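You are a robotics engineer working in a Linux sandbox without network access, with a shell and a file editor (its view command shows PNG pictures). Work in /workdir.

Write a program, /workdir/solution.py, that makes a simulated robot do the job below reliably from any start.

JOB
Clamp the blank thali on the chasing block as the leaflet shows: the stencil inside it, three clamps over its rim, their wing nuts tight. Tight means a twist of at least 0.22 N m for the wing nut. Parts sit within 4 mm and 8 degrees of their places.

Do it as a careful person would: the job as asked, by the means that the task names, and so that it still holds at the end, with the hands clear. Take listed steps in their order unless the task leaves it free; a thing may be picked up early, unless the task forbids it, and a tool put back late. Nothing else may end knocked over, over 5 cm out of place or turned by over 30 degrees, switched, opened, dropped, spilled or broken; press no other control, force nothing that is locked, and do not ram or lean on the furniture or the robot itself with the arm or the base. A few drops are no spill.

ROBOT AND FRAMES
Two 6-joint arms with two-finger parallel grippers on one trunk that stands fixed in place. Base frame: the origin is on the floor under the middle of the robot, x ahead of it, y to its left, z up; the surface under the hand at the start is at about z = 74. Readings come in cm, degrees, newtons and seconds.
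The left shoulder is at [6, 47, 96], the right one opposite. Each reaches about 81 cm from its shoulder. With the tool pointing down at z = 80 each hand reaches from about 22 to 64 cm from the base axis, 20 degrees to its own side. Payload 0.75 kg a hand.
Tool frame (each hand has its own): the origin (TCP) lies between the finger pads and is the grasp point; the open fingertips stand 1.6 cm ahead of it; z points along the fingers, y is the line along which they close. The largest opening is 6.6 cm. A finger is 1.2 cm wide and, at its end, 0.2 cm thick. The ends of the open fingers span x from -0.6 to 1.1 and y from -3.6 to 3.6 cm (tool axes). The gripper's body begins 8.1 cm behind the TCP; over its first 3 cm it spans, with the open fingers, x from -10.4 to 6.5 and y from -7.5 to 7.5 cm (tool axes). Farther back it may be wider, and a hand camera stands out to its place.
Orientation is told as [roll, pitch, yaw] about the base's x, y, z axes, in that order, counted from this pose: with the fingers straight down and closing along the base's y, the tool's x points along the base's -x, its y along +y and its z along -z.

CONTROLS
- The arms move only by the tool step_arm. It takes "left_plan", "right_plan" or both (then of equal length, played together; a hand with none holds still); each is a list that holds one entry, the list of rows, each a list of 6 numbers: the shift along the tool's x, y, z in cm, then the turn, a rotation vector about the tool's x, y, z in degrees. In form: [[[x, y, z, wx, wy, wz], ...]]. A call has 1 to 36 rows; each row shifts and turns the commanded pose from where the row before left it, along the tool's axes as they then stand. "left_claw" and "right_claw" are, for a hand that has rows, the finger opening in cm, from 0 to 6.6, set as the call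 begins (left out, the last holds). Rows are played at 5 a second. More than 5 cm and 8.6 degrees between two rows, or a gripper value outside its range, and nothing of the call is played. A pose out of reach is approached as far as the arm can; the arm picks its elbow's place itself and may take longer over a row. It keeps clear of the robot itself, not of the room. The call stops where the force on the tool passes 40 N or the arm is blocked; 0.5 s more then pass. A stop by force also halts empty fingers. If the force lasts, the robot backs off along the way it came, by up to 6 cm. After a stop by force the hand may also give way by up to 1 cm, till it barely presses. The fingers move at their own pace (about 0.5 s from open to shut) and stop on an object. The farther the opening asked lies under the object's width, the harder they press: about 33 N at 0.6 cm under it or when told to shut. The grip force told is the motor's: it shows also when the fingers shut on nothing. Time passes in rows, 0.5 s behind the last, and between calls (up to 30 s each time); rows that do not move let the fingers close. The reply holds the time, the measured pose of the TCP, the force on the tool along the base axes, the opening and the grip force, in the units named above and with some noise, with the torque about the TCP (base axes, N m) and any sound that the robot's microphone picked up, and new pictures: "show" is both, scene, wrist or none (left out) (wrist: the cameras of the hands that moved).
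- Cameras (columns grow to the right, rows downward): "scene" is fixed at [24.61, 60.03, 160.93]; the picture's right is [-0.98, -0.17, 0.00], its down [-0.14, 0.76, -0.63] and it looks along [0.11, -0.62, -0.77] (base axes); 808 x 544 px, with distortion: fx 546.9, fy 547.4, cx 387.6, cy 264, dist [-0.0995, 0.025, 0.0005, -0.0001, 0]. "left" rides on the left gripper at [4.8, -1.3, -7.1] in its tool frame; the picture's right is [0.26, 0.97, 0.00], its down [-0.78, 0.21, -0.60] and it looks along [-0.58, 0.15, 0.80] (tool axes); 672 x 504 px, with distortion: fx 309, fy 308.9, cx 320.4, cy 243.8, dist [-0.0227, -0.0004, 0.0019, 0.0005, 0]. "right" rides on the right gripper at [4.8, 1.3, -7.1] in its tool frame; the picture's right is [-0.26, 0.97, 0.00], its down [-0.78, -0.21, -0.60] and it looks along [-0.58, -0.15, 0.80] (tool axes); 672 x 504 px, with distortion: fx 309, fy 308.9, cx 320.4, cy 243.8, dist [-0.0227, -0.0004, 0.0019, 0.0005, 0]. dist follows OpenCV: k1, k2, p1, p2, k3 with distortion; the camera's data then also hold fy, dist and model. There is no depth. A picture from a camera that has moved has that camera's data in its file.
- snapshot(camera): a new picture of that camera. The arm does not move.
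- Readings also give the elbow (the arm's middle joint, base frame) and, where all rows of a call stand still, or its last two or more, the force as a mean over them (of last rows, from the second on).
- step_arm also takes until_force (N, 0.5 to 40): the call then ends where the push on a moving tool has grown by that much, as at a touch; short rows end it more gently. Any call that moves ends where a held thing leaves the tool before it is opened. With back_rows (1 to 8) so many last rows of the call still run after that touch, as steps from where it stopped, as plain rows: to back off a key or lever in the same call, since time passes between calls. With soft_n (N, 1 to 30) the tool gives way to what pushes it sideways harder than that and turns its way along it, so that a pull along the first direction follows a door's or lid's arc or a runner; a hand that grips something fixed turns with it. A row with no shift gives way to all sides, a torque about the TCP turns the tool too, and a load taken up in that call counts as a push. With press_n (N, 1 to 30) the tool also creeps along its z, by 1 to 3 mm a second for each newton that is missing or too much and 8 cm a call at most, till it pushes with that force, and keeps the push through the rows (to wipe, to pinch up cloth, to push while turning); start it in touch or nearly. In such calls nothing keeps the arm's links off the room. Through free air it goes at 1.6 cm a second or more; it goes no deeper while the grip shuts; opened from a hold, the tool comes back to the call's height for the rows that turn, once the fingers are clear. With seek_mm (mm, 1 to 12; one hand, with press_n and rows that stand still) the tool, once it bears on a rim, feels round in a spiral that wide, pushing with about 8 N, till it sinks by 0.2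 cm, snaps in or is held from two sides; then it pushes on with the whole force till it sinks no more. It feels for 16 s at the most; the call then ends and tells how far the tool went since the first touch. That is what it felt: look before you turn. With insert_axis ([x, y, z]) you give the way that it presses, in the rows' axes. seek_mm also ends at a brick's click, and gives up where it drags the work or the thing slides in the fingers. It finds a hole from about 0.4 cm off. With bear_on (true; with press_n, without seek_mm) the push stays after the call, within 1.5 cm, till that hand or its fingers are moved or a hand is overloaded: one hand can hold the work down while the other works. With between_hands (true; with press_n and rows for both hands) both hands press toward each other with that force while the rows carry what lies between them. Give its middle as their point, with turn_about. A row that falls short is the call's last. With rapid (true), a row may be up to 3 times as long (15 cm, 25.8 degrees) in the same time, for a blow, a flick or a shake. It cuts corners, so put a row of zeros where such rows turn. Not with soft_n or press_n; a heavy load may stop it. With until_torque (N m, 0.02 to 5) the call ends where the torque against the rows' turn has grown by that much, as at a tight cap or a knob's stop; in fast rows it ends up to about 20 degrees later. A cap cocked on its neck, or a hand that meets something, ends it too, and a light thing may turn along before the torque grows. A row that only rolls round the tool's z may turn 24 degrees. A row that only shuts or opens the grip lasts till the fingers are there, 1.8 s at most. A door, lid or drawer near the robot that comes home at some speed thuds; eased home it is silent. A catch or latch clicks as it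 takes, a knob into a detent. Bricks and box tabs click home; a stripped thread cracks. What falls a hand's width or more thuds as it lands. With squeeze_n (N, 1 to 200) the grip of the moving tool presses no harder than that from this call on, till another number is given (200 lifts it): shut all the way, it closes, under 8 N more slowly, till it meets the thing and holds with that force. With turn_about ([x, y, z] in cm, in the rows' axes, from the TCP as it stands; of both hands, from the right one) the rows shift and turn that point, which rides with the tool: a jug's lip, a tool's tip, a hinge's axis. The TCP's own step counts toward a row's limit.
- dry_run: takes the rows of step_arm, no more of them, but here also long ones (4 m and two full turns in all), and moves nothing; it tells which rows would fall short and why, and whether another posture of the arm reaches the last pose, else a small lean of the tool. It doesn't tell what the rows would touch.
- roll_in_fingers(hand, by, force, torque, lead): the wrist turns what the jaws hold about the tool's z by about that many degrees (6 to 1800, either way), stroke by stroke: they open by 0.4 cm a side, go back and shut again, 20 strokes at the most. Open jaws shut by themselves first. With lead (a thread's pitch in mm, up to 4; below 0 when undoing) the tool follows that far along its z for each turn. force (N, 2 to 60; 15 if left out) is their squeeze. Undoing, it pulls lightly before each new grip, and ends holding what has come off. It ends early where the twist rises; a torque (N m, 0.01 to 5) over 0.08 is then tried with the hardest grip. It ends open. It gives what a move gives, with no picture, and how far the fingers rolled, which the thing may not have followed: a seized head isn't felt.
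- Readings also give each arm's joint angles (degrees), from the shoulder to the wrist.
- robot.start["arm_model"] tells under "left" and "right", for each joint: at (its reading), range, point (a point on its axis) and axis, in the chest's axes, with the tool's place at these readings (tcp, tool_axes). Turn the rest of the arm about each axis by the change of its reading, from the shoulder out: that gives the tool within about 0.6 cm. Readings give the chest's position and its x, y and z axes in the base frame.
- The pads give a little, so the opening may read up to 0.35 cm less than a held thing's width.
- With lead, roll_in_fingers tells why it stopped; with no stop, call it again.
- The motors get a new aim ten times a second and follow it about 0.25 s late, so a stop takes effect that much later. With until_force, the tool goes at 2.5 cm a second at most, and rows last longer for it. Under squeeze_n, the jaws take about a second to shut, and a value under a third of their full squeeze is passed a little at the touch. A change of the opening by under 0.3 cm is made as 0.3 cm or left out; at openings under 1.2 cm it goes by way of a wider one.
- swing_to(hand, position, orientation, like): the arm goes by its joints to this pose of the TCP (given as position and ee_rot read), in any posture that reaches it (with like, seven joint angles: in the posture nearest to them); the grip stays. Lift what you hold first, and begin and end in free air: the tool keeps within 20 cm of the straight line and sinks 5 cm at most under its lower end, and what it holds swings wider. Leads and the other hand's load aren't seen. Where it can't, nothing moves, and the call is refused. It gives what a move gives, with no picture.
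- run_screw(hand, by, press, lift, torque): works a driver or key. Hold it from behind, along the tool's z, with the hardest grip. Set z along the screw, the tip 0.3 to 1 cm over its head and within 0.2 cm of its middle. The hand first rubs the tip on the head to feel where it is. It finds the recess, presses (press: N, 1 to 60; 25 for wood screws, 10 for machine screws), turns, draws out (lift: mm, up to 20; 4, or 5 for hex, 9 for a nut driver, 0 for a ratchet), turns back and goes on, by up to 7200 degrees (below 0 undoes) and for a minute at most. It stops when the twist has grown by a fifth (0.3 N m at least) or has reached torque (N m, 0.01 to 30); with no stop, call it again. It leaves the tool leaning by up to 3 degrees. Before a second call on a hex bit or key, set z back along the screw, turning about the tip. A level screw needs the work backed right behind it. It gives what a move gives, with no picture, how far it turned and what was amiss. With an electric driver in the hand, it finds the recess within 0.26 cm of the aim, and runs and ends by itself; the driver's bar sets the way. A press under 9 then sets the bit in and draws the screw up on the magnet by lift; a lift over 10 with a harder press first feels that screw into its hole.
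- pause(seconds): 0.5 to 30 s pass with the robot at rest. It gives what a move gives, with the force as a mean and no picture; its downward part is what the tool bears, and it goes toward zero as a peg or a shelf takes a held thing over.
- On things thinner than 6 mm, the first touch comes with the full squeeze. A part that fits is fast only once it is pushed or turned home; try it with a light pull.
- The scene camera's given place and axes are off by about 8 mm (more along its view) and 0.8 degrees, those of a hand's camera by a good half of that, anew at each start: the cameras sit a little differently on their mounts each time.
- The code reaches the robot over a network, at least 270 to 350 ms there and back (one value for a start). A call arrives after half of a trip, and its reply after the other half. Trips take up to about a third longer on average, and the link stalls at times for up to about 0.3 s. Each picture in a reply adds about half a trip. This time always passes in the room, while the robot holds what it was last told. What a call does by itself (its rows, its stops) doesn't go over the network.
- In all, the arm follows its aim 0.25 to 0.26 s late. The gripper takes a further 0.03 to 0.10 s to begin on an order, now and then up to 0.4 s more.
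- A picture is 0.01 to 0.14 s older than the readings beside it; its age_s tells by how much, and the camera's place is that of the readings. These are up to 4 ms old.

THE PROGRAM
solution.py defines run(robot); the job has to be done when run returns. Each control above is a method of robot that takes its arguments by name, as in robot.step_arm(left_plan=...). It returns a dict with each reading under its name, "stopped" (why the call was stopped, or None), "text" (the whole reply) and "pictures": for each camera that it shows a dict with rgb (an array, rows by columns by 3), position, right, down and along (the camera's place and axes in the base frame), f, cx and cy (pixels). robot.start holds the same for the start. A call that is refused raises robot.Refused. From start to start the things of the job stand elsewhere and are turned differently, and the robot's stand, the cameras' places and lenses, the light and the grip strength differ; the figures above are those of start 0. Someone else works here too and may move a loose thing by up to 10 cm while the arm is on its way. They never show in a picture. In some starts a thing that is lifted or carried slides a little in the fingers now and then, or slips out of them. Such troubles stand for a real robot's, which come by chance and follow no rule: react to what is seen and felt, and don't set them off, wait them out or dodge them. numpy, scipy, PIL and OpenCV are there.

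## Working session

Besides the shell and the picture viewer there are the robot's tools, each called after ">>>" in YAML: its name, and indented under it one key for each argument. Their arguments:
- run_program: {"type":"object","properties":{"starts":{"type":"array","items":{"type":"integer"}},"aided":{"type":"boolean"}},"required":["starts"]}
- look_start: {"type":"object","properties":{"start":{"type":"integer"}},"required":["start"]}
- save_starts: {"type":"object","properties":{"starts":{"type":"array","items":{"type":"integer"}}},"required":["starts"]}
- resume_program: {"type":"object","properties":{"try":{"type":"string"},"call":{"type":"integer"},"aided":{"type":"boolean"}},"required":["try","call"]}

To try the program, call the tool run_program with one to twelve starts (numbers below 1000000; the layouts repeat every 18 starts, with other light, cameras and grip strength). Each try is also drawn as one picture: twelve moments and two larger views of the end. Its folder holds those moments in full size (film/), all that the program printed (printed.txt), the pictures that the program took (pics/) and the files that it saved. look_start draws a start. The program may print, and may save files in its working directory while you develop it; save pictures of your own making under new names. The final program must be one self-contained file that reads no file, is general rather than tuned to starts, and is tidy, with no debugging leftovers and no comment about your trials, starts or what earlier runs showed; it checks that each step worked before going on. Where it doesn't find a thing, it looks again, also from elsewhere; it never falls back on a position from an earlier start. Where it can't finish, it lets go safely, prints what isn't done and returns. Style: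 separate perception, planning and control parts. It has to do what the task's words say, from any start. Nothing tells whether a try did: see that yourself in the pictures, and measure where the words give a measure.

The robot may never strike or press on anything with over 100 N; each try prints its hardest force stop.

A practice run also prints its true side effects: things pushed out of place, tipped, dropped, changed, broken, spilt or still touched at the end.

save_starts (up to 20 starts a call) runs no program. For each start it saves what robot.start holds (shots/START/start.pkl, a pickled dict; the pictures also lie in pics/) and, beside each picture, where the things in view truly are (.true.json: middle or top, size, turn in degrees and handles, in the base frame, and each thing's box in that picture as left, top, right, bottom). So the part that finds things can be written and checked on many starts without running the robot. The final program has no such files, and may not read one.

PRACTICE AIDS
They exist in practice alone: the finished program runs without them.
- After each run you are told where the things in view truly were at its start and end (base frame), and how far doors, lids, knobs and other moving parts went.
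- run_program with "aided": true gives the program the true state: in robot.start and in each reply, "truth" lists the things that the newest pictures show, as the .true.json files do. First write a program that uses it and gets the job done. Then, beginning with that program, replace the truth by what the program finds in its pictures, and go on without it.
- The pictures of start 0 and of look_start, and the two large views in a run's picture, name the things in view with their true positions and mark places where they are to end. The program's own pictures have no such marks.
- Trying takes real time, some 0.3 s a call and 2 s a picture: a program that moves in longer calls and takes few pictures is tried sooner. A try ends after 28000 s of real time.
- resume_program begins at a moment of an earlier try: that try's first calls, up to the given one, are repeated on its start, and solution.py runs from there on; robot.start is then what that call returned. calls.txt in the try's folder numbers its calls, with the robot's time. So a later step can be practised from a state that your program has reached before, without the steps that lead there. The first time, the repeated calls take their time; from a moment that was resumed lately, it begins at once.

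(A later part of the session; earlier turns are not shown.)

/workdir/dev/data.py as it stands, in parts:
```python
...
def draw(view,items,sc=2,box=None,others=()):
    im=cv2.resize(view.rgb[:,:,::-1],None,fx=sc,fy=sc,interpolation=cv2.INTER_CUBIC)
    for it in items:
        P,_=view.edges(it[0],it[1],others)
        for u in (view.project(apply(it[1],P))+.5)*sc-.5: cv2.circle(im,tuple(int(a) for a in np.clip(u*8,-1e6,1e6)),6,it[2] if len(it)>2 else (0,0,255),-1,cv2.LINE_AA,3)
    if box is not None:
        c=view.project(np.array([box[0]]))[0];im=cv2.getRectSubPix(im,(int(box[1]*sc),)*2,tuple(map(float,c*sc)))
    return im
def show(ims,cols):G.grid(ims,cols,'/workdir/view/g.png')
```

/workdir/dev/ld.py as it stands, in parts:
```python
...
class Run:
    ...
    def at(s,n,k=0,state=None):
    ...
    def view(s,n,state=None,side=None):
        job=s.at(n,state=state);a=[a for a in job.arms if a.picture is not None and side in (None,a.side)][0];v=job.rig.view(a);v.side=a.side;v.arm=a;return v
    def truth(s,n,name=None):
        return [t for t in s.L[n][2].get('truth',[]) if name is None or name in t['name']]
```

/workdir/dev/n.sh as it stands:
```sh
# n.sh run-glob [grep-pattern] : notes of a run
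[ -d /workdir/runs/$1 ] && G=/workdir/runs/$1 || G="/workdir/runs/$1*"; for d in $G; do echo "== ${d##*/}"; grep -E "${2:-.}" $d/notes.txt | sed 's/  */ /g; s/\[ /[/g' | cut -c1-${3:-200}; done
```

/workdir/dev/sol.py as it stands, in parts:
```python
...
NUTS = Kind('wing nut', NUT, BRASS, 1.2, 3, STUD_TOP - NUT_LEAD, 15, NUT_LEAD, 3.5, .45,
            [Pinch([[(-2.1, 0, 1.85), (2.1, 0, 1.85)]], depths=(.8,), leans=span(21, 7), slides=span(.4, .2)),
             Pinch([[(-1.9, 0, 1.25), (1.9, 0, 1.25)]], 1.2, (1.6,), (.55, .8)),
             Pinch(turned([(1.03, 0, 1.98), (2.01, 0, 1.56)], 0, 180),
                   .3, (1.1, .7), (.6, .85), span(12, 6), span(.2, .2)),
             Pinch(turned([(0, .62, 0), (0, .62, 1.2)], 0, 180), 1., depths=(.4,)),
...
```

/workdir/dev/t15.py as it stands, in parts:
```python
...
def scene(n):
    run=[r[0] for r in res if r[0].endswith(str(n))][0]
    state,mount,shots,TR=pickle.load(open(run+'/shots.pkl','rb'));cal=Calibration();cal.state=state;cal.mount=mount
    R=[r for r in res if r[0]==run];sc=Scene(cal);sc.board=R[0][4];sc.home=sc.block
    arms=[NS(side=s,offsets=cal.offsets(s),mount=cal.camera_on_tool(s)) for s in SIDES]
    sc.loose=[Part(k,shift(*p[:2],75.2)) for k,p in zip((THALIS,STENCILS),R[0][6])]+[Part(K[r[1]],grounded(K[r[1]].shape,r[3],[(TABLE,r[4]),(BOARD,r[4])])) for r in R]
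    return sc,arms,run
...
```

```bash
cd /workdir; cat src/d_perception.py; sed -n 1,30p src/a_head.py
```

```text
# ======================================================================================
# Perception: edge fitting
# ======================================================================================

def picture_pose(picture):
    axes = np.c_[picture['right'], picture['down'], picture['along']]
    return frame(Rotation.from_matrix(axes).as_matrix(), picture['position'])


def contrast(change):
    """Strength of a change of log colour; hue counts for more than brightness."""
    grey = change.mean(-1, keepdims=True)
    return np.sqrt(grey[..., 0] ** 2 + 3 * ((change - grey) ** 2).sum(-1))


def edge_weight(strength):
    return np.clip((strength - .03) / .12, 0, 1)


def edge_maps(image, spread):
    """Blurred edge evidence for each of eight directions."""
    dx, dy = (cv2.Sobel(image, -1, *order, ksize=3) / 4 for order in ((1, 0), (0, 1)))
    angles = np.arange(8, dtype=np.float32) * np.float32(np.pi / 8)
    maps = np.array([contrast(dx * np.cos(a) + dy * np.sin(a)) for a in angles])
    maps = (edge_weight(maps) * (maps > .88 * maps.max(0))).astype(np.float32)
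    disc = cv2.getStructuringElement(cv2.MORPH_ELLIPSE, (2 * spread + 1,) * 2)
    maps = np.array([cv2.GaussianBlur(cv2.dilate(m, disc), (0, 0), .7 * spread) for m in maps])
    return maps - .5 * maps.mean(0)


def edge_direction(tangent):
    return np.round(np.arctan2(tangent[..., 0], -tangent[..., 1]) * 8 / np.pi).astype(int) % 8


class View:
    """A picture with its lens, its pose, and the mask of what the fingers hide."""

    def __init__(self, picture, pose, cast=0.):
        self.rgb, self.pose, self.cast = np.asarray(picture['rgb']), pose, cast
        self.focal = np.array([picture['f'], picture.get('fy', picture['f'])])
        self.centre = np.array([picture['cx'], picture['cy']])
        self.lens = np.array(picture.get('dist', np.zeros(5)), float)
        self.hidden = np.zeros(self.rgb.shape[:2], np.uint8)

    @cached_property
    def image(self):
        return cv2.GaussianBlur(np.log(self.rgb.astype(np.float32) + 25), (0, 0), .7)

    @cached_property
    def tones(self):
        """Red over green, green over blue and brightness, less the camera's cast."""
        r, g, b = np.moveaxis(cv2.GaussianBlur(np.log(self.rgb.astype(np.float32) + 12), (0, 0), 1.2), -1, 0)
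        return np.stack([r - g, g - b, (r + g + b) / 3], -1) - np.float32(self.cast)

    def pixels(self, points):
        """Where points, given in the camera's frame, show."""
        x = np.clip(points[..., :2] / np.maximum(points[..., 2:], .3), -20, 20)
        r = np.minimum((x * x).sum(-1, keepdims=True), 4)
        k1, k2, p1, p2, _ = self.lens
        p = np.array([p2, p1])
        return (x * (1 + k1 * r + k2 * r * r + 2 * (x @ p)[..., None]) + r * p) * self.focal + self.centre

    def project(self, points):
        return self.pixels(apply(inv(self.pose), points))

    def cells(self, pixels):
        """Rows and columns of pixels, and whether they are in plain view."""
        size = np.array(self.hidden.shape[::-1])
        inside = ((pixels > 3) & (pixels < size - 4)).all(-1)
        column, row = np.moveaxis(np.where(inside[..., None], pixels, 0).round().astype(int), -1, 0)
        return row, column, inside & (self.hidden[row, column] == 0)

    def silhouette(self, shape, pose, grow=0):
        mask = np.zeros_like(self.hidden)
        for solid in shape.solids:
            cv2.fillConvexPoly(mask, cv2.convexHull(self.project(apply(pose, solid)).round().astype(np.int32)), 1)
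        return cv2.dilate(mask, np.ones((2 * grow + 1,) * 2, np.uint8))

    def edges(self, shape, pose, others):
        """The shape's edge points that neither it nor the other (shape, pose) things hide."""
        points, tangents = shape.edges(spot(inv(pose) @ self.pose))
        seen = apply(inv(self.pose) @ pose, points)
        keep = np.flatnonzero((seen[:, 2] > 1) & self.cells(self.pixels(seen))[2])
        for other, place in others:
            keep = keep[~other.hides(spot(inv(place) @ self.pose), apply(inv(place) @ pose, points[keep]))]
        return points[keep], tangents[keep]

    def match(self, pose, points, tangents, reach):
        """For each model point: how far off the picture's edge is, its weight, and the Jacobian."""
        M = inv(self.pose) @ pose
        seen = apply(M, points)
        at = self.pixels(seen)
        slopes = np.stack([(self.pixels(seen + .01 * M[:3, k]) - at) / .01 for k in range(3)], -1)
        along = unit(np.einsum('nij,nj->ni', slopes, tangents))
        across = np.c_[-along[:, 1], along[:, 0]]
        steps = np.arange(-reach - 2, reach + 2.1)
        probes = (at[:, None, None] + steps[:, None, None] * across[:, None, None]
                  + np.array([[-1.5], [0], [1.5]]) * along[:, None, None]).astype(np.float32)
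        colours = cv2.remap(self.image, probes.reshape(len(at), -1, 2), None, cv2.INTER_LINEAR,
                            borderMode=cv2.BORDER_REPLICATE).reshape(len(at), -1, 3, 3).mean(2)
        strength = contrast(colours[:, 2:] - colours[:, :-2])
        inner, steps = strength[:, 1:-1], steps[2:-2]
        merit = ((inner >= strength[:, :-2]) & (inner >= strength[:, 2:])) * np.sqrt(inner)
        merit = merit * np.exp(-.7 * (steps / reach) ** 2)
        i, j = np.arange(len(at)), merit.argmax(1)
        a, b, c = strength[i, j], strength[i, j + 1], strength[i, j + 2]
        miss = steps[j] + np.clip(.5 * (a - c) / np.minimum(a - 2 * b + c, -1e-6), -.5, .5)
        pull = np.einsum('nij,ni->nj', slopes, across)
        return miss, edge_weight(b) * (merit[i, j] > 0), np.c_[pull, np.radians(np.cross(points, pull))], across


@dataclass
class Fit:
    pose: np.ndarray
    quality: float = 0.
    count: int = 0
    information: np.ndarray = field(default_factory=lambda: np.zeros((6, 6)))


def fit(views, shape, pose, reaches=(8, 5, 3, 2, 2), slack=(1, 8), others=(), about=None):
    """Pull the shape's edges onto those of the pictures. Slack is the doubt about the given pose,
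    as a shift and a turn of the shape, or else of the frame that it is held about."""
    size, prior = 6 + 2 * len(views), pose
    drift = np.full(size - 6, 1.5 if len(views) > 1 else .01)
    stiffness = np.diag(1 / np.r_[np.broadcast_to(np.reshape(slack, (2, -1)), (2, 3)).ravel(), drift])
    if about is not None:
        stiffness[:6, :6] = stiffness[:6, :6] @ adjoint(inv(pose) @ about)
    stiffness = stiffness.T @ stiffness
    for reach in reaches:
        rows = []
        for k, view in enumerate(views):
            points, tangents = view.edges(shape, pose, others)
            if len(points):
                miss, weight, J, across = view.match(pose, points, tangents, reach)
                rows.append(np.c_[miss, weight, J, np.kron(np.eye(len(views))[k], across)])
        if not rows:
            return Fit(pose)
        rows = np.concatenate(rows)
        miss, weight, J = rows[:, 0], rows[:, 1], rows[:, 2:]
        strayed, x = np.r_[untwist(inv(prior) @ pose), 0 * drift], np.zeros(size)
        for scale in (1, .6, .35, .25):
            weighted = J.T * weight / (1 + ((miss - J @ x) / max(.6, scale * reach)) ** 2) ** 2
            x = np.linalg.solve(weighted @ J + stiffness, weighted @ miss - stiffness @ strayed)
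        pose = pose @ twist(x[:6])
    quality = (weight * np.exp(-.5 * (miss - J @ x) ** 2)).sum() / (len(miss) + 5)
    return Fit(pose, quality, len(miss), (weighted @ J)[:6, :6])


def best(fits):
    return max(fits, key=lambda f: f.quality)


def distinct(poses, scores, count, shape, apart):
    """The best poses, leaving out those that hardly differ from a better one."""
    marks = apply(poses, shape.middle + corners(*[(-1, 1)] * 3) * np.ptp(shape.vertices, axis=0) / 3)
    scores, chosen = scores.copy(), []
    while len(chosen) < count and np.isfinite(scores).any():
        chosen.append(scores.argmax())
        scores[norm(marks - marks[chosen[-1]], axis=-1).mean(-1) < apart] = -np.inf
    return poses[chosen]


def search(view, shape, poses, count, apart, spread=3, others=()):
    """Those of many similar poses whose edges agree best with the picture."""
    typical = poses[len(poses) // 2]
    points, tangents = shape.edges(spot(inv(typical) @ view.pose))
    for other, place in others:
        keep = ~other.hides(spot(inv(place) @ view.pose), apply(inv(place) @ typical, points))
        points, tangents = points[keep], tangents[keep]
    every = len(points) // 200 + 1
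    maps, scores = edge_maps(view.image, spread), []
    for M in np.array_split(inv(view.pose) @ poses, len(poses) // 2000 + 1):
        at = view.pixels(apply(M, points[::every]))
        ahead = view.pixels(apply(M, (points + .05 * tangents)[::every]))
        row, column, shown = view.cells(at)
        scores.append((maps[edge_direction(ahead - at), row, column] * shown).sum(1) / (shown.sum(1) + 20))
    return distinct(poses, np.concatenate(scores), count, shape, apart)


# ======================================================================================
# Perception: calibration
# ======================================================================================

def camera_mount(pictures, nominal):
    """The camera's true pose on the tool, from how the open fingers show in several pictures."""
    view = View(dict(pictures[0], rgb=np.max([p['rgb'] for p in pictures], 0)), nominal)
    fingers = finger_shape(OPEN)
    guesses = search(view, fingers, shift(*grid(span(1.5, .1), span(1.5, .1), span(2.4, .3))), 6, .25)
    found = best(fit([view], fingers, guess, slack=(1, .7)) for guess in guesses)
    return inv(found.pose) @ nominal


def block_in(view, guess, doubt):
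    """Search a picture for the block, which stands within about so many cm of the guess."""
    step = np.clip(doubt / 20, .5, 1)
    places = guess @ shift(*grid(span(doubt, step), span(doubt, step), span(3, 1.5)))
    rims = [fit([view], BLOCK_RIMS, place, (16, 12, 8, 5, 3, 2), (3, 5))
            for place in search(view, BLOCK_RIMS, places, 8, 2., spread=4)]
    rim = max(rims, key=lambda f: f.quality * min(f.count, 150)).pose
    turns = rim @ rot('z', np.arange(-60, 60, 4))
    scores = np.array([fit([view], BLOCK, turned, (6,), (.1, 2)).quality for turned in turns])
    return best(fit([view], BLOCK, turned, slack=(1, 4)) for turned in distinct(turns, scores, 4, BLOCK, 1.))


class Calibration:
    """Kalman filter over both arms' joint errors and the block's place, fed by sightings of the block."""
    ARM = {'left': 0, 'right': 8}

    def __init__(self):
        self.state = np.r_[np.zeros(16), 0, 0, TABLE_HEIGHT + BOARD_HEIGHT, 0]
        self.doubt = np.diag(np.r_[[1, 1, 1.5, 3.5, 3.5, 4, .7, .7] * 2, 100, 100, .3, 100] ** 2)
        self.mount = {}

    def offsets(self, side):
        return self.state[self.ARM[side]:][:6]

    def camera_on_tool(self, side, state=None):
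        errors = (self.state if state is None else state)[self.ARM[side]:]
        return rot('x', errors[6]) @ rot('y', errors[7]) @ self.mount[side]

    def camera(self, side, joints, state=None):
        errors = (self.state if state is None else state)[self.ARM[side]:]
        return forward(side, joints + errors[:6]) @ self.camera_on_tool(side, state)

    def block(self, state=None):
        x, y, z, turn = (self.state if state is None else state)[16:]
        return shift(x, y, z) @ rot('z', turn)

    def block_moved(self, pose, distance, angle):
        self.state[[16, 17, 19]] = *pose[:2, 3], self.state[19] + wrap(yaw(pose) - self.state[19])
        self.doubt[[16, 17, 19], [16, 17, 19]] += np.array([distance, distance, angle]) ** 2

    def update(self, side, joints, seen, information):
        """Take in the block's pose as the camera saw it."""
        def miss(state):
            return untwist(inv(seen) @ inv(self.camera(side, joints, state)) @ self.block(state))

        shake = adjoint(seen)
        noise = inv(.1 * information + 1e-4 * np.eye(6)) + shake @ np.diag([.06] * 3 + [.15] * 3) ** 2 @ shake.T
        state = self.state
        for _ in range(3):
            error, J = jacobian(miss, state)
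            error = error + J @ (self.state - state)
            spread = J @ self.doubt @ J.T + noise
            surprise = error @ np.linalg.solve(spread, error)
            if surprise > 40:
                self.block_moved(self.block(), .3, 1.5)
                spread = J @ self.doubt @ J.T + noise * surprise / 20
            gain = self.doubt @ J.T @ inv(spread)
            state = self.state - gain @ error
        self.state, self.doubt = state, self.doubt - gain @ spread @ gain.T
"""Clamp the thali on the chasing block: thali, stencil, three clamps, three wing nuts.

The hand cameras find every part by fitting its edges. The block serves as a turntable: both
hands turn it so that each stud comes within reach. Lengths are in cm, angles in degrees.
"""
from contextlib import suppress
from dataclasses import dataclass, field, replace
from functools import cache, cached_property
from itertools import permutations

import cv2
import numpy as np
from numpy.linalg import inv, norm
from scipy.spatial import ConvexHull
from scipy.spatial.transform import Rotation


class Trouble(Exception):
    """A step did not work out; the caller may look again and retry."""


SETBACKS = (Trouble, ValueError)  # a fit to a useless picture may end in a numerical error
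```

```bash
cd /workdir; sh dev/n.sh 032_start156 'pre|PLAN|TROUBLE' 220 | head -60; cat dev/t25.py
```

```text
== 032_start156
53 PLAN thali left 0.63 seated True move [-0. 0. -0.] at [62.67 28.73 75.97] 0.15 width 0.20 shown 1.00 leans 30.03 30.17
54 pre 0.89 90 [0.05 -0.09 -0.17]
74 PLAN stencil right 1.19 seated True move [-0. 0. -0.] at [63.13 -34.61 76.64] 0.22 width 2.36 shown 1.00 leans 36.17 36.14
76 pre 0.90 352 [0.02 -0.05 0.24]
102 TROUBLE Trouble('the stencil does not sit on its seat')
105 PLAN stencil right 1.15 seated True move [0. 0. -0.] at [56.94 -0.41 81.44] 5.87 width 2.36 shown 1.00 leans 36.93 39.83
107 pre 0.73 39 [0.02 -0.04 -0.01]
133 PLAN clamp right 0.96 seated True move [0. 0. -0.] at [39.53 -27.63 75.16] 41.77 width 2.00 shown 0.73 leans 17.96 23.81
135 pre 0.91 170 [0.05 -0.15 0.03]
181 PLAN clamp right 1.89 seated True move [0.07 0.09 60.04] at [42.3 -37.11 74.56] 26.72 width 2.00 shown 0.73 leans 5.67 21.06
221 PLAN clamp right 0.53 seated True move [0. 0. -0.] at [42.3 -37.11 74.56] 26.72 width 2.00 shown 0.73 leans 5.67 21.06
222 pre 0.87 159 [-0.13 -0.05 -0.03]
266 PLAN clamp left 3.99 seated True move [0.5 0.14 44.27] at [39.17 0.59 74.51] 27.98 width 2.00 shown 0.56 leans 17.75 10.23
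288 PLAN clamp left 1.74 seated True move [-0. 0. 0.] at [39.17 0.59 74.51] 27.98 width 2.00 shown 0.56 leans 5.76 22.23
290 pre 0.68 167 [-0.1 -0.19 0.02]
315 PLAN wing nut left 2.87 seated True move [1.07 4.36 -21.8 ] at [43.68 31.43 75.88] 95.91 width 1.07 shown 0.73 leans 50.60 48.68
334 PLAN wing nut left 2.87 seated True move [0. 0. -0.] at [43.68 31.43 75.88] 95.91 width 1.07 shown 0.73 leans 50.60 48.68
336 pre 0.00 0 [0. 0. -0.]
336 TROUBLE Trouble('the wing nut is no longer there')
352 PLAN wing nut left 3.06 seated True move [0. 0. -0.] at [43.62 31.28 75.88] 96.03 width 1.07 shown 0.75 leans 51.20 48.54
353 pre 0.15 7 [0.08 -1.05 0. ]
353 TROUBLE Trouble('the wing nut is no longer there')
366 PLAN wing nut left 4.27 seated True move [0. 0. -0.] at [43.64 31.29 75.89] 95.57 width 1.07 shown 0.80 leans 46.89 49.62
367 pre 0.03 24 [-0.01 -0.81 0. ]
367 TROUBLE Trouble('the wing nut is no longer there')
380 PLAN wing nut left 4.46 seated True move [0. 0. 0.] at [43.63 31.29 75.88] 96.05 width 1.07 shown 0.75 leans 46.85 50.10
381 pre 0.09 23 [-0.72 -0.5 -0. ]
381 TROUBLE Trouble('the wing nut is no longer there')
394 PLAN wing nut left 5.77 seated False move [0. -0. 0.] at [44.68 24.08 75.9 ] 94.92 width 1.07 shown 0.80 leans 19.48 54.18
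395 pre 0.85 108 [-0.11 -0.26 0.09]
410 PLAN wing nut left 0.41 seated True move [0. -0. 0.] at [51.1 30.33 76.26] 0.19 width 4.20 shown 0.86 leans 18.01 18.20
411 pre 0.83 156 [0.02 0.07 0.05]
541 PLAN wing nut left 3.25 seated True move [0.02 -1.65 -85.37] at [43.65 31.26 75.88] 96.19 width 1.07 shown 0.73 leans 51.24 48.66
558 PLAN wing nut left 3.25 seated True move [0. 0. -0.] at [43.65 31.26 75.88] 96.19 width 1.07 shown 0.73 leans 51.24 48.66
560 pre 0.15 13 [-0.94 -0.21 -0. ]
560 TROUBLE Trouble('the wing nut is no longer there')
573 PLAN wing nut left 2.79 seated True move [-0. 0. 0.] at [43.62 31.4 75.89] 95.51 width 1.07 shown 0.75 leans 50.76 48.27
574 pre 0.12 27 [0.09 -1.13 0. ]
574 TROUBLE Trouble('the wing nut is no longer there')
587 PLAN wing nut left 4.33 seated True move [0. 0. -0.] at [43.63 31.39 75.89] 95.63 width 1.07 shown 0.73 leans 50.83 48.34
588 pre 0.12 20 [0.08 -1.11 -0. ]
588 TROUBLE Trouble('the wing nut is no longer there')
601 PLAN wing nut left 4.26 seated True move [0. 0. 0.] at [43.63 31.4 75.89] 95.56 width 1.07 shown 0.80 leans 46.60 49.77
602 pre 0.14 25 [0.19 -0.71 -0. ]
602 TROUBLE Trouble('the wing nut is no longer there')
615 PLAN wing nut left 5.43 seated True move [0. 0. -0.] at [43.63 31.39 75.9 ] 95.37 width 1.07 shown 0.75 leans 50.94 48.07
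616 pre 0.12 8 [0. -0.97 -0. ]
616 TROUBLE Trouble('the wing nut is no longer there')
629 PLAN wing nut left 5.63 seated True move [0. 0. 0.] at [43.63 31.33 75.88] 96.04 width 1.07 shown 0.75 leans 46.88 50.07
630 pre 0.14 35 [0.17 -1.03 -0. ]
630 TROUBLE Trouble('the wing nut is no longer there')
643 PLAN wing nut left 5.77 seated False move [0. 0. -0.] at [43.64 31.37 75.9 ] 95.00 width 1.07 shown 0.02 leans 35.56 51.86
645 pre 0.78 152 [0.01 0.15 0.07]
659 PLAN wing nut left 0.24 seated True move [0. 0. -0.] at [50.76 30.23 76.28] 0.80 width 4.20 shown 0.86 leans 11.84 11.05
660 pre 0.82 166 [-0.03 0.08 0.02]
798 PLAN wing nut left 9.52 seated False move [-0. 0. -0.] at [40.84 16.57 74.88] 86.79 width 1.20 shown 0.39 leans 12.04 12.04
799 pre 0.79 131 [-0.22 -0.14 0.05]
812 PLAN wing nut left 4.64 seated True move [-0. 0. -0.] at [50.27 31.75 75.88] 95.77 width 1.07 shown 0.73 leans 48.28 47.54
813 pre 0.45 6 [0.04 0.15 -0. ]
from ld import *
import re,time
def notes(r,key):
    return [l.split() for l in open(r.dir+'/notes.txt') if l.split()[1]==key]
if __name__=='__main__':
  for g in sys.argv[1:]:
    r=Run(g);print(g)
    A=[int(l[0]) for l in notes(r,'aim')];Lw={int(l[0]) for l in notes(r,'lower')}
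    for n in A:
        if n+1 not in Lw:continue
        j=r.at(n,k=9);sc=j.scene;arm=[a for a in j.arms if a.load][0];kind=arm.load.kind
        if not kind.small:continue
        v=j.rig.view(arm);held=arm.tool@arm.load.pose
        k=np.argmin([norm((spot(sc.block@S)-spot(held))[:2]) for S in STUDS]);seat=kind.seats(k)[0];H=[(kind.shape,held)]
        old=fit([v],BLOCK,sc.block,(5,3,2,2),(.06,.15),sc.work()[1:]+H,sc.block@seat)
        t0=time.time();W=together(sc.work())
        c=best(fit([v],W,sc.block,re_,(.4,1),H,sc.block@seat) for re_ in ((14,10,7,4,3,2),(5,3,2)))
        near=[p for p in sc.mounted if p.stud==k]
        N=together([(BLOCK,sc.block)]+[(p.kind.shape,sc.block@STUDS[k]@shift(z=BLOCK_TOP)@rot('z',yaw(inv(STUDS[k])@p.pose))) for p in near])
        oth=[(p.kind.shape,c.pose@p.pose) for p in sc.mounted if p not in near]+H
        f=fit([v],N,c.pose,(5,3,2,2),(.1,.15),oth,c.pose@seat)
        m=n+1
        while m+1 in Lw:m+=1
        a2=[a for a in r.at(m,state=n,k=9).arms if a.side==arm.side][0];end=a2.tool@arm.load.pose
        d=lambda F:spot(end)-spot(F.pose@seat)
        print(n,kind.name[:5],f'old {old.quality:.2f} {old.count}',d(old),f'all {c.quality:.2f} {c.count}',d(c)[:2],f'fine {f.quality:.2f} {f.count}',d(f),f'{time.time()-t0:.1f}')
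```

```bash
cd /workdir; cat src/g_tasks.py
```

```text
# ======================================================================================
# Planning: grasps, seats, and strokes that turn the block or a nut
# ======================================================================================

STANDOFF, HANDLE_GAP, HANDLE_REACH = 5., 3.2, 66.
FORK_GAP, FORK_PLAY, FORK_END, FORK_LIFT = 3., 55, 125, 2.5


def lean_of(tools):
    return 180 - tilt(tools)


def withdrawn(tools, distance):
    """Tool poses moved as nearly upward as they can without the fingers crossing what is between them."""
    across = tools[..., :3, 1]
    return frame(np.eye(3), distance * unit(UP - across * across[..., 2:])) @ tools


def pad_margin(points):
    """How far inside the pads' outline points lie, seen along the line on which the fingers close."""
    back = FINGER_TIP - points[..., 2]
    return np.minimum(back, .484 + .2 * back - np.abs(points[..., 0] - FINGER_MIDDLE))


def hooks(shape, grips, tools, openings):
    """Whether the open fingers would catch on the part as they come to these poses, or leave them."""
    points = finger_balls(openings, (0, .6, 1.2, 2)) * (1, 1, 1, 0)
    return np.min([clearance([(shape, np.eye(4))], inv(tools @ grips) @ withdrawn(tools, distance), points)
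                   for distance in (.6, 1.2, 1.8, 2.4)], 0) < -.1


@dataclass
class Grasps:
    """Candidates: the part's pose in the tool's frame, its width there, the opening, the share of it
    that the camera sees, and the cost."""
    grips: np.ndarray
    widths: np.ndarray
    openings: np.ndarray
    shown: np.ndarray
    costs: np.ndarray

    @classmethod
    def of(cls, load):
        return cls(load.pose, load.width, load.opening, load.shown, 0.)[None]

    def __getitem__(self, i):
        return Grasps(*(np.asarray(values)[i] for values in vars(self).values()))


def pinch_grasps(arm, part, pinch, things):
    """The grasps of one pinch that the arm can reach, raised as far as the ground demands."""
    pairs = apply(part.pose, np.array(pinch.pairs, float))
    across = pairs[:, 1] - pairs[:, 0]
    k, pitch, lean, flip, slide, depth, spare = grid(range(len(pairs)), np.arange(0, 360, 6), pinch.leans, (0, 180),
                                                     pinch.slides, pinch.depths, pinch.spares)
    tools = (frame(swing(np.eye(3)[1], across)[:, :3, :3], pairs.mean(1))[k] @ rot('y', pitch) @ rot('x', lean)
             @ rot('z', flip) @ shift(slide - FINGER_MIDDLE, 0, depth - FINGER_TIP))
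    costs = pinch.flaw + (lean / 24) ** 2 + .8 * (spare < 1) + (lean_of(tools) / 65) ** 2
    costs += strain(arm, tools) + strain(arm, withdrawn(tools, STANDOFF))
    keep = np.isfinite(costs) & (lean_of(tools) < 58)
    pairs, tools, costs, widths = pairs[k][keep], tools[keep], costs[keep], norm(across, axis=1)[k][keep]
    openings = np.minimum(OPEN, widths + spare[keep])
    tips = np.concatenate([finger_balls(gap, (0,)) for gap in (widths, openings)], 1)
    for _ in range(5):
        tools = shift(z=np.clip(.1 - clearance(things, tools, tips), 0, .25)) @ tools
    costs += ((.36 / np.clip(pad_margin(apply(inv(tools), pairs)), .07, .6)) ** 2 - .36).sum(-1)
    points = apply(inv(tools) @ part.pose, part.kind.shape.points)
    back = FINGER_TIP - points[..., 2]
    beyond = np.abs(points[..., 1]) - widths[:, None] / 2 - .1 * back
    swept = (beyond > .2) & (beyond < (openings - widths)[:, None] / 2 + finger_thickness(back) + .3)
    costs += crowding(-np.where(swept, pad_margin(points), -1).max(1), .3)
    shown = np.maximum(arm.share_shown(points[:, ::5], norm(across, axis=1).mean()), not part.kind.small)
    grasps = Grasps(inv(tools) @ part.pose, widths, openings, shown, costs + (1 - shown) ** 2)[np.isfinite(costs)]
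    tools = part.pose @ inv(grasps.grips)
    room = clearance(things, shift(z=.25) @ tools, hand_balls(arm.side, grasps.openings))
    grasps.costs += 2 * crowding(room - .08, .27) + 9 * hooks(part.kind.shape, grasps.grips, tools, grasps.openings)
    return grasps


def likeness_to(failures, poses):
    """A cost for poses that are like those of earlier, failed tries."""
    changes = [untwist(inv(failed) @ poses) for failed in failures if len(poses)]
    return sum(1.5 * np.maximum(1 - norm(x[:, :3], axis=1) / 4 - norm(x[:, 3:], axis=1) / 50, 0) for x in changes)


def grasps_of(arm, part, things, failures):
    """All grasps of a part; failures are tool poses in the part's frame."""
    found = [vars(pinch_grasps(arm, part, pinch, things)).values() for pinch in part.kind.pinches]
    grasps = Grasps(*map(np.concatenate, zip(*found)))
    grasps = grasps[np.isfinite(grasps.costs)]
    grasps.costs += likeness_to(failures, inv(grasps.grips))
    return grasps


@dataclass
class Transfer:
    """A part's way from where it lies to its seat, or to a handier rest if it has no seat yet."""
    cost: float = np.inf
    arm: object = None
    part: Part = None
    grasp: Grasps = None
    target: np.ndarray = None
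    stance: np.ndarray = None
    seated: bool = False
    stud: int = None


def cheapest_release(arm, part, grasps, targets, extras, stances, scene, height, steepest):
    """The best grasp and target. Each target is in the block's frame, with the block in its stance."""
    holds, stances = inv(grasps.grips), np.broadcast_to(stances, targets.shape)
    i, j = np.nonzero(arccos(-holds[:, :3, 2] @ targets[:, 2, :3].T) < steepest)
    likely = np.argsort(grasps.costs[i] + extras[j])[:80000]
    i, j = i[likely], j[likely]
    tools = (stances @ targets)[j] @ holds[i]
    costs = grasps.costs[i] + extras[j] + strain(arm, shift(z=height) @ tools)
    costs += strain(arm, tools, inverse(arm.side, part.pose @ holds)[i], 1 / 400)

    def penalty(some):
        balls, back = hand_balls(arm.side, grasps.openings[i[some]]), scene.block @ inv(stances[j[some]])
        room = np.minimum(clearance(scene.bounds() + scene.table(part), tools[some], balls),
                          clearance(scene.work(part), back @ tools[some], balls))
        barred = clearance(scene.work(part), back @ shift(z=.25) @ part.pose @ holds[i[some]], balls) < .08
        barred &= way_length(scene.block, stances[j[some]]) > 1e-3
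        hooked = hooks(part.kind.shape, grasps.grips[i[some]], tools[some], grasps.openings[i[some]])
        return 1.5 * crowding(np.where(hooked | barred, 0, room - .05), .5)

    choice, cost = cheapest(costs, penalty)
    return (None, 0, cost) if choice is None else (grasps[i[choice]], j[choice], cost)


def stances_of(scene, turns, reach=0.):
    """Poses for the block: its present one, then its own place turned, and drawn aside where there is room."""
    turn, x, y = grid(turns, *([np.array([0, -.5, -1]) * reach, np.array([0, -.7, .7]) * reach] if reach else [0, 0]))
    stances = shift(x, y) @ scene.home @ rot('z', turn)
    things = [apply(scene.board, BOARD.points[BOARD.points[:, 2] > .5])]
    things += [apply(p.pose, p.kind.shape.vertices) for p in scene.loose]
    room = norm(spot(stances)[:, None, :2] - np.concatenate(things)[:, :2], axis=-1).min(1)
    return np.r_[[scene.block], stances[(room > BLOCK_RADIUS + 1) | (np.hypot(x, y) == 0)]]


def way_length(start, stances):
    way = untwist(inv(start) @ stances)
    return np.abs(way[..., 5]) / 200 + norm(way[..., :2], axis=-1) / 15


def moving_cost(scene, stances):
    there = way_length(scene.block, stances)
    return .9 * (there > 1e-3) + there + way_length(scene.home, stances) / 2


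def return_cost(scene, stances, stud):
    """How hard it is to bring the block home from these stances by the two other studs."""
    way = np.array([scene.home @ twist(share * untwist(inv(scene.home) @ stances)) for share in np.linspace(0, 1, 5)])
    handles = spot(way[:, :, None] @ np.delete(STUDS, stud, 0))
    left, right = (np.maximum(norm((handles - place)[..., :2], axis=-1) - HANDLE_REACH, 0)
                   for place in SHOULDER.values())
    return ((left ** 2 + right[..., ::-1] ** 2).min(-1)).max(0) / 8


def last_stance(arms, scene):
    """Where to leave the block, close to its own place, before two nuts leave it without handles."""
    stances = stances_of(scene, span(15, 5), 2.)
    costs = sum(fork_costs(arms, stances, stud).min((0, 2)) for stud in scene.free_studs(NUTS))
    costs += moving_cost(scene, stances) + 25 * way_length(scene.home, stances) ** 2
    costs[0] += np.inf if scene.astray else -1
    return stances[costs.argmin()]


def seat_choices(arms, scene, kind):
    """The studs, the block's stances and their costs for the next part. The first nut goes on the stud
    that is hardest to reach, while the other two can still serve as handles."""
    studs = np.array(scene.free_studs(kind))
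    if kind is NUTS and len(studs) == 3:
        stud = max(studs, key=lambda k: min(norm(spot(scene.home @ STUDS[k]) - place) for place in SHOULDER.values()))
        stances, costs = fork_choices(arms, scene, stud)
        some = np.unique(np.argsort(costs.min(2))[:, :10])
        return np.full(len(some), stud), stances[some], costs.min((0, 2))[some]
    stances = stances_of(scene, span(180, 15)) if kind is CLAMPS else np.array([scene.block])
    if kind is NUTS and len(studs) == 2:
        stances = np.array([last_stance(arms, scene)])
    i, j = grid(range(len(studs)), range(len(stances)))
    return studs[i], stances[j], moving_cost(scene, stances)[j]


def plan_mount(arm, part, grasps, scene, studs, stances, extras):
    """The best way to seat a part, on one of these studs with the block in the matching stance."""
    kind = part.kind
    eye = spot(inv(grasps.grips) @ arm.mount) - spot(inv(grasps.grips), (0, 0, 1))
    awkward = (lean_of(inv(grasps.grips)) / 60) ** 2 + (np.maximum(arccos(unit(eye)[:, 2]) - 45, 0) / 25) ** 2
    blind = (2.2 * (1 - grasps.shown)) ** 4
    grasps = replace(grasps, costs=grasps.costs + awkward + blind)[np.abs(grasps.grips[:, 1, 2]) < .5]
    k, seats = map(np.array, zip(*[(k, seat) for k, stud in enumerate(studs) for seat in kind.seats(stud)]))
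    grasp, j, cost = cheapest_release(arm, part, grasps, seats, extras[k], stances[k], scene, kind.entry, 100)
    return Transfer(cost, arm, part, grasp, seats[j], stances[k[j]], True, studs[k[j]])


def reach_costs(arm, places, things):
    """How hard it is to reach down to each place, leaning toward the shoulder as far as need be."""
    lean, roll = grid(np.arange(0, 49, 12), np.arange(0, 360, 90))
    above = shift(*(places + 2.6 * UP).T) @ rot('z', bearing(SHOULDER[arm.side] - places))
    tools = above[:, None] @ rot('y', lean) @ DOWN @ rot('z', roll)
    room = clearance(things, tools, hand_balls(arm.side, 5.)[::2])
    return (strain(arm, tools) + (lean / 36) ** 2 + crowding(room, 1.5)).min(1)


def free_spots(arm, arms, part, scene):
    """Two empty patches of the felt: one where this arm has room to lean, and one that both arms reach.
    A part that already stands upright is to go somewhere else."""
    x, y = grid(span(12, 1), span(31, 1))
    places = apply(scene.board, np.c_[x, y, 0 * x])
    rack = Shape().solid(corners(*RACK, (0, RACK_HEIGHT)))
    things = scene.bounds() + scene.work() + scene.table(part)[2:] + [(rack, scene.board), (BLOCK, scene.home)]
    room = clearance(things, shift(*places.T), np.array([(0, 0, .5, part.kind.radius + 1.5)]))
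    pegs = np.hypot(x + 10, np.maximum(17 - y, 0)) < 4
    idle = (norm((places - part.middle)[:, :2], axis=1) < 4) & (tilt(part.pose) < 50)
    reach = {side: norm((places - place)[:, :2], axis=1) for side, place in SHOULDER.items()}
    costs = 3 * crowding(room + 9, 14) + ((reach[arm.side] - 41) / 12) ** 2 + (36 / places[:, 0]) ** 2
    costs += 9 * (pegs | idle) + (np.abs(x) > 11)
    far = (np.maximum(np.maximum(*reach.values()) - 60, 0) / 4) ** 2
    shared, _ = cheapest(costs + far + 3 * crowding(room, 3),
                         lambda some: sum(reach_costs(each, places[some], things) for each in arms), 50)
    return places[[costs.argmin(), costs.argmin() if shared is None else shared]]


def plan_rest(arm, arms, part, grasps, scene):
    """The best way to lay a part down so that it is easier to seat: upright and within reach of both hands,
    or else on its side with its top facing outward, across the arm's reach."""
    kind, ups = part.kind, unit(np.array([*part.kind.rests, part.pose[2, :3]]))
    k, wobble, turn, shared = grid(range(len(ups)), span(kind.wobble, 8), np.arange(0, 360, 15), (0, 1))
    places = free_spots(arm, arms, part, scene)[shared]
    poses = rot('z', turn) @ swing(ups, UP)[k] @ rot('x', wobble * (k == 0))
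    poses = shift(*places.T) @ shift(z=.1 - apply(poses, kind.shape.vertices)[..., 2].min(1)) @ poses
    facing = np.abs(wrap(bearing(poses[:, :2, 2]) - bearing(SHOULDER[arm.side] - places) + 80 * arm.outward))
    upright = (1 - shared) * (3 if tilt(part.pose) < 50 else 1)
    sideways = 2 + 9 * shared + (tilt(poses) / 80) ** 4 + facing / 30
    extras = 3.5 + (wobble / 24) ** 2 + np.where(tilt(poses) < 50, upright, sideways)
    targets = inv(scene.block) @ poses
    grasp, j, cost = cheapest_release(arm, part, grasps, targets, extras, scene.block, scene, STANDOFF, 55)
    return Transfer(cost, arm, part, grasp, targets[j], scene.block)


def plan_transfer(arms, kind, scene, failures, rests):
    """The cheapest next move for any loose part of this kind, by either hand."""
    plans = [Transfer()]
    studs, stances, extras = seat_choices(arms, scene, kind)
    for part in [part for part in scene.loose if part.kind is kind]:
        for arm in arms:
            grasps = grasps_of(arm, part, scene.bounds() + scene.solids(part), failures)
            if len(grasps.costs):
                plans.append(plan_mount(arm, part, grasps, scene, studs, stances, extras - extras.min()))
                if plans[-1].cost > 3.5 + grasps.costs.min():
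                    plans.append(plan_rest(arm, arms, part, grasps, scene))
                    plans[-1].cost += rests
    return min(plans, key=lambda plan: plan.cost)


def square_to(tools, wings):
    """The tools rolled the least way that lets the fingers straddle wings of this direction."""
    return tools @ rot('z', wrap(bearing(np.einsum('...ji,j->...i', tools[..., :3, :3], wings)), 180))


def rolled_to(arm, tool, angle):
    return tool @ rot('z', angle - inverse(arm.side, tool)[5])


def handle_holds(stud):
    """Ways to hold the block by a stud's top, as tool poses in the block's frame, and their costs."""
    heading, lean, flip = grid(np.arange(0, 360, 15), np.arange(0, 51, 8), (0, 180))
    tools = STUDS[stud] @ shift(z=STUD_TOP - .6) @ rot('z', heading) @ rot('y', lean) @ DOWN @ rot('z', flip)
    return tools @ shift(-FINGER_MIDDLE, 0, .5 - FINGER_TIP), (lean / 45) ** 2


def plan_stroke(arms, scene, goal, failures):
    """How far toward the goal both hands can carry the block in one go, and how they hold it (in its frame).
    The fingers close across the line between the two studs, so that the pads push rather than rub."""
    way = untwist(inv(scene.block) @ goal)
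    shares = np.linspace(0, 1, int(abs(way[5]) / 5) + 2)[:25]
    blocks = scene.block @ twist(shares[:, None] * way)
    gains = np.where((shares * abs(way[5]) > 14) | (shares == 1), .05 * abs(way[5]) * shares + (shares == 1), -np.inf)

    def options(arm, stud, other):
        holds, costs = handle_holds(stud)
        tools = blocks[:, None] @ holds
        rub = holds[:, :3, 1] @ unit(spot(STUDS[other]) - spot(STUDS[stud]))
        stretch = np.maximum(68 - inverse(arm.side, tools)[..., 2], 0) / 18
        room = clearance(scene.bounds() + scene.solids()[1:], tools[0], hand_balls(arm.side, HANDLE_GAP))
        costs = costs + 4 * rub ** 2 + crowding(room + .3, .5) + likeness_to(failures, holds)
        costs = costs + strain(arm, tools) + strain(arm, withdrawn(tools, STANDOFF)) + stretch ** 2
        return holds, np.maximum.accumulate(costs)

    def partner(hold, others, costs):
        balls = hand_balls(arms[1].side, OPEN)
        return cheapest(costs, lambda some: crowding(clearance([(HAND, hold)], others[some], balls) - 1, 3))

    hands = [(options(arms[0], a, b), options(arms[1], b, a)) for a, b in permutations(scene.free_studs(NUTS), 2)]
    totals = np.array([left[1].min(1) + right[1].min(1) - gains for left, right in hands]).ravel()
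    for choice in np.argsort(totals)[:np.isfinite(totals).sum()]:
        ((holds, costs), (others, other_costs)), n = hands[choice // len(shares)], choice % len(shares)
        pairs = [(*partner(holds[i], others, other_costs[n] + costs[n, i]), i) for i in np.argsort(costs[n])[:8]]
        j, total, i = min(pairs, key=lambda pair: pair[1])
        if total < totals[choice] + gains[n] + 2:
            return blocks[n], [holds[i], others[j]]
    raise Trouble('the hands cannot move the block')


FORK_LEANS, FORK_HEADINGS = grid(np.arange(0, 25, 2), np.arange(0, 360, 20))
FORK_ATTITUDES = rot('z', FORK_HEADINGS) @ rot('y', FORK_LEANS) @ DOWN


def fork_tools(nut, attitude):
    """The tool's pose with the fingers on both sides of the wings of a nut in this pose."""
    return frame(np.eye(3), spot(nut) + 1.45 * UP) @ attitude @ shift(z=.5 - FINGER_TIP)


def fork_costs(arms, stances, stud):
    """The cost of running a nut down, for each arm, stance of the block and attitude of the tool."""
    tools = fork_tools((stances @ STUDS[stud] @ shift(z=CLAMP_TOP))[:, None], FORK_ATTITUDES)
    costs = []
    for arm in arms:
        unrolled = forward(arm.side, inverse(arm.side, tools) * (1, 1, 1, 1, 1, 0))
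        costs.append(strain(arm, unrolled) + strain(arm, shift(z=STANDOFF) @ unrolled))
    return np.array(costs) + (FORK_LEANS / 9) ** 2


def fork_choices(arms, scene, stud):
    """The stances in which this stud's nut may be run down, and the costs with the block's moves counted in."""
    if any(nut.stud != stud for nut in scene.on_block(NUTS)):
        return np.array([scene.block]), fork_costs(arms, np.array([scene.block]), stud)
    stances = stances_of(scene, span(108, 12), 4.)
    moves = moving_cost(scene, stances) + return_cost(scene, stances, stud)
    return stances, fork_costs(arms, stances, stud) + moves[:, None]


def plan_fork(arms, scene, nut):
    """Which hand runs a nut down, the block's stance for that, and the tool's attitude."""
    stances, costs = fork_choices(arms, scene, nut.stud)
    costs[:, 1:] += 1.5

    def hemmed(index):
        hand, i, k = np.unravel_index(index, costs.shape)
        tool = fork_tools(stances[i] @ STUDS[nut.stud] @ shift(z=CLAMP_TOP), FORK_ATTITUDES[k])
        sweep = rolled_to(arms[hand], tool, span(FORK_END, 25))
        things = scene.bounds() + [(p.kind.shape, stances[i] @ p.pose) for p in scene.mounted if p is not nut]
        return crowding(clearance(things, sweep, hand_balls(arms[hand].side, FORK_GAP)[8:]).min() + .2, .6)

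    choice, _ = cheapest(costs.ravel(), lambda some: np.array([hemmed(index) for index in some]), 10)
    if choice is None:
        raise Trouble('no hand can turn that nut')
    hand, i, k = np.unravel_index(choice, costs.shape)
    return arms[hand], stances[i], FORK_ATTITUDES[k]
```

```bash
cd /workdir/dev; cat > a_tmp.py <<'E'
from t25 import *
r=Run('032_start156')
ims=[]
for n in (336,353,574,395):
    j=r.at(n,k=9)
    v=r.view(n)
    T=r.truth(n)
    j0=r.at(n-2,k=9)
    parts=[p for p in j0.scene.loose if p.kind is NUTS]
    ims.append(draw(v,[(p.kind.shape,p.pose) for p in parts],1,None))
show(ims,2)
E
python3 a_tmp.py; sed -n 1,80p ld.py
```

```text
"""Run(glob): .at(n) -> Job with the state noted at call n and the readings of that call; .view(n)."""
import sys;sys.path.insert(0,'/workdir/dev')
from data import *
import sol
class Run:
    def __init__(s,g):
        s.dir=sorted(glob.glob(f'/workdir/runs/{g}*'),key=len)[0];s.L=kin.load(s.dir,False);s.S=[]
        with open(s.dir+'/snap.pkl','rb') as f:
            while True:
                try:s.S.append(pickle.load(f))
                except EOFError:break
        s.start=s.reply(0)
    def reply(s,n):
        r=dict(s.L[n][2])
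        if r.get('pictures'):r['pictures']={c:dict(p,rgb=cv2.imdecode(p['rgb'],1)) for c,p in r['pictures'].items()}
        return r
    def at(s,n,k=0,state=None):
        m=state or n
        c=[x for i,x in s.S if i==m];x=c[min(k,len(c)-1)] if c else ([x for i,x in s.S if i<m] or [s.S[0][1]])[-1]
        job=Job(s);sc=job.scene;cal=sc.calibration;cal.state,cal.doubt,cal.mount=x['state'].copy(),x['doubt'].copy(),x['mount']
        sc.board,sc.home=x['board'],x['home'];sc.loose,sc.mounted=([Part(KINDS[k],*r) for k,*r in x[w]] for w in ('loose','mounted'))
        if int(s.dir.split('/')[-1][:3])<=25:
            for p in sc.loose+sc.mounted:
                if p.kind is STENCILS:p.pose=p.pose@rot('z',15)
        for a in job.arms:
            a.read(s.reply(n));a.cast=x['cast'][a.side];a.aim=a.readings
            if a.side in x['held']:k,*r=x['held'][a.side];a.load=Load(KINDS[k],*(r+[1,None])[:5])
        return job
    def view(s,n,state=None,side=None):
        job=s.at(n,state=state);a=[a for a in job.arms if a.picture is not None and side in (None,a.side)][0];v=job.rig.view(a);v.side=a.side;v.arm=a;return v
    def truth(s,n,name=None):
        return [t for t in s.L[n][2].get('truth',[]) if name is None or name in t['name']]
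```

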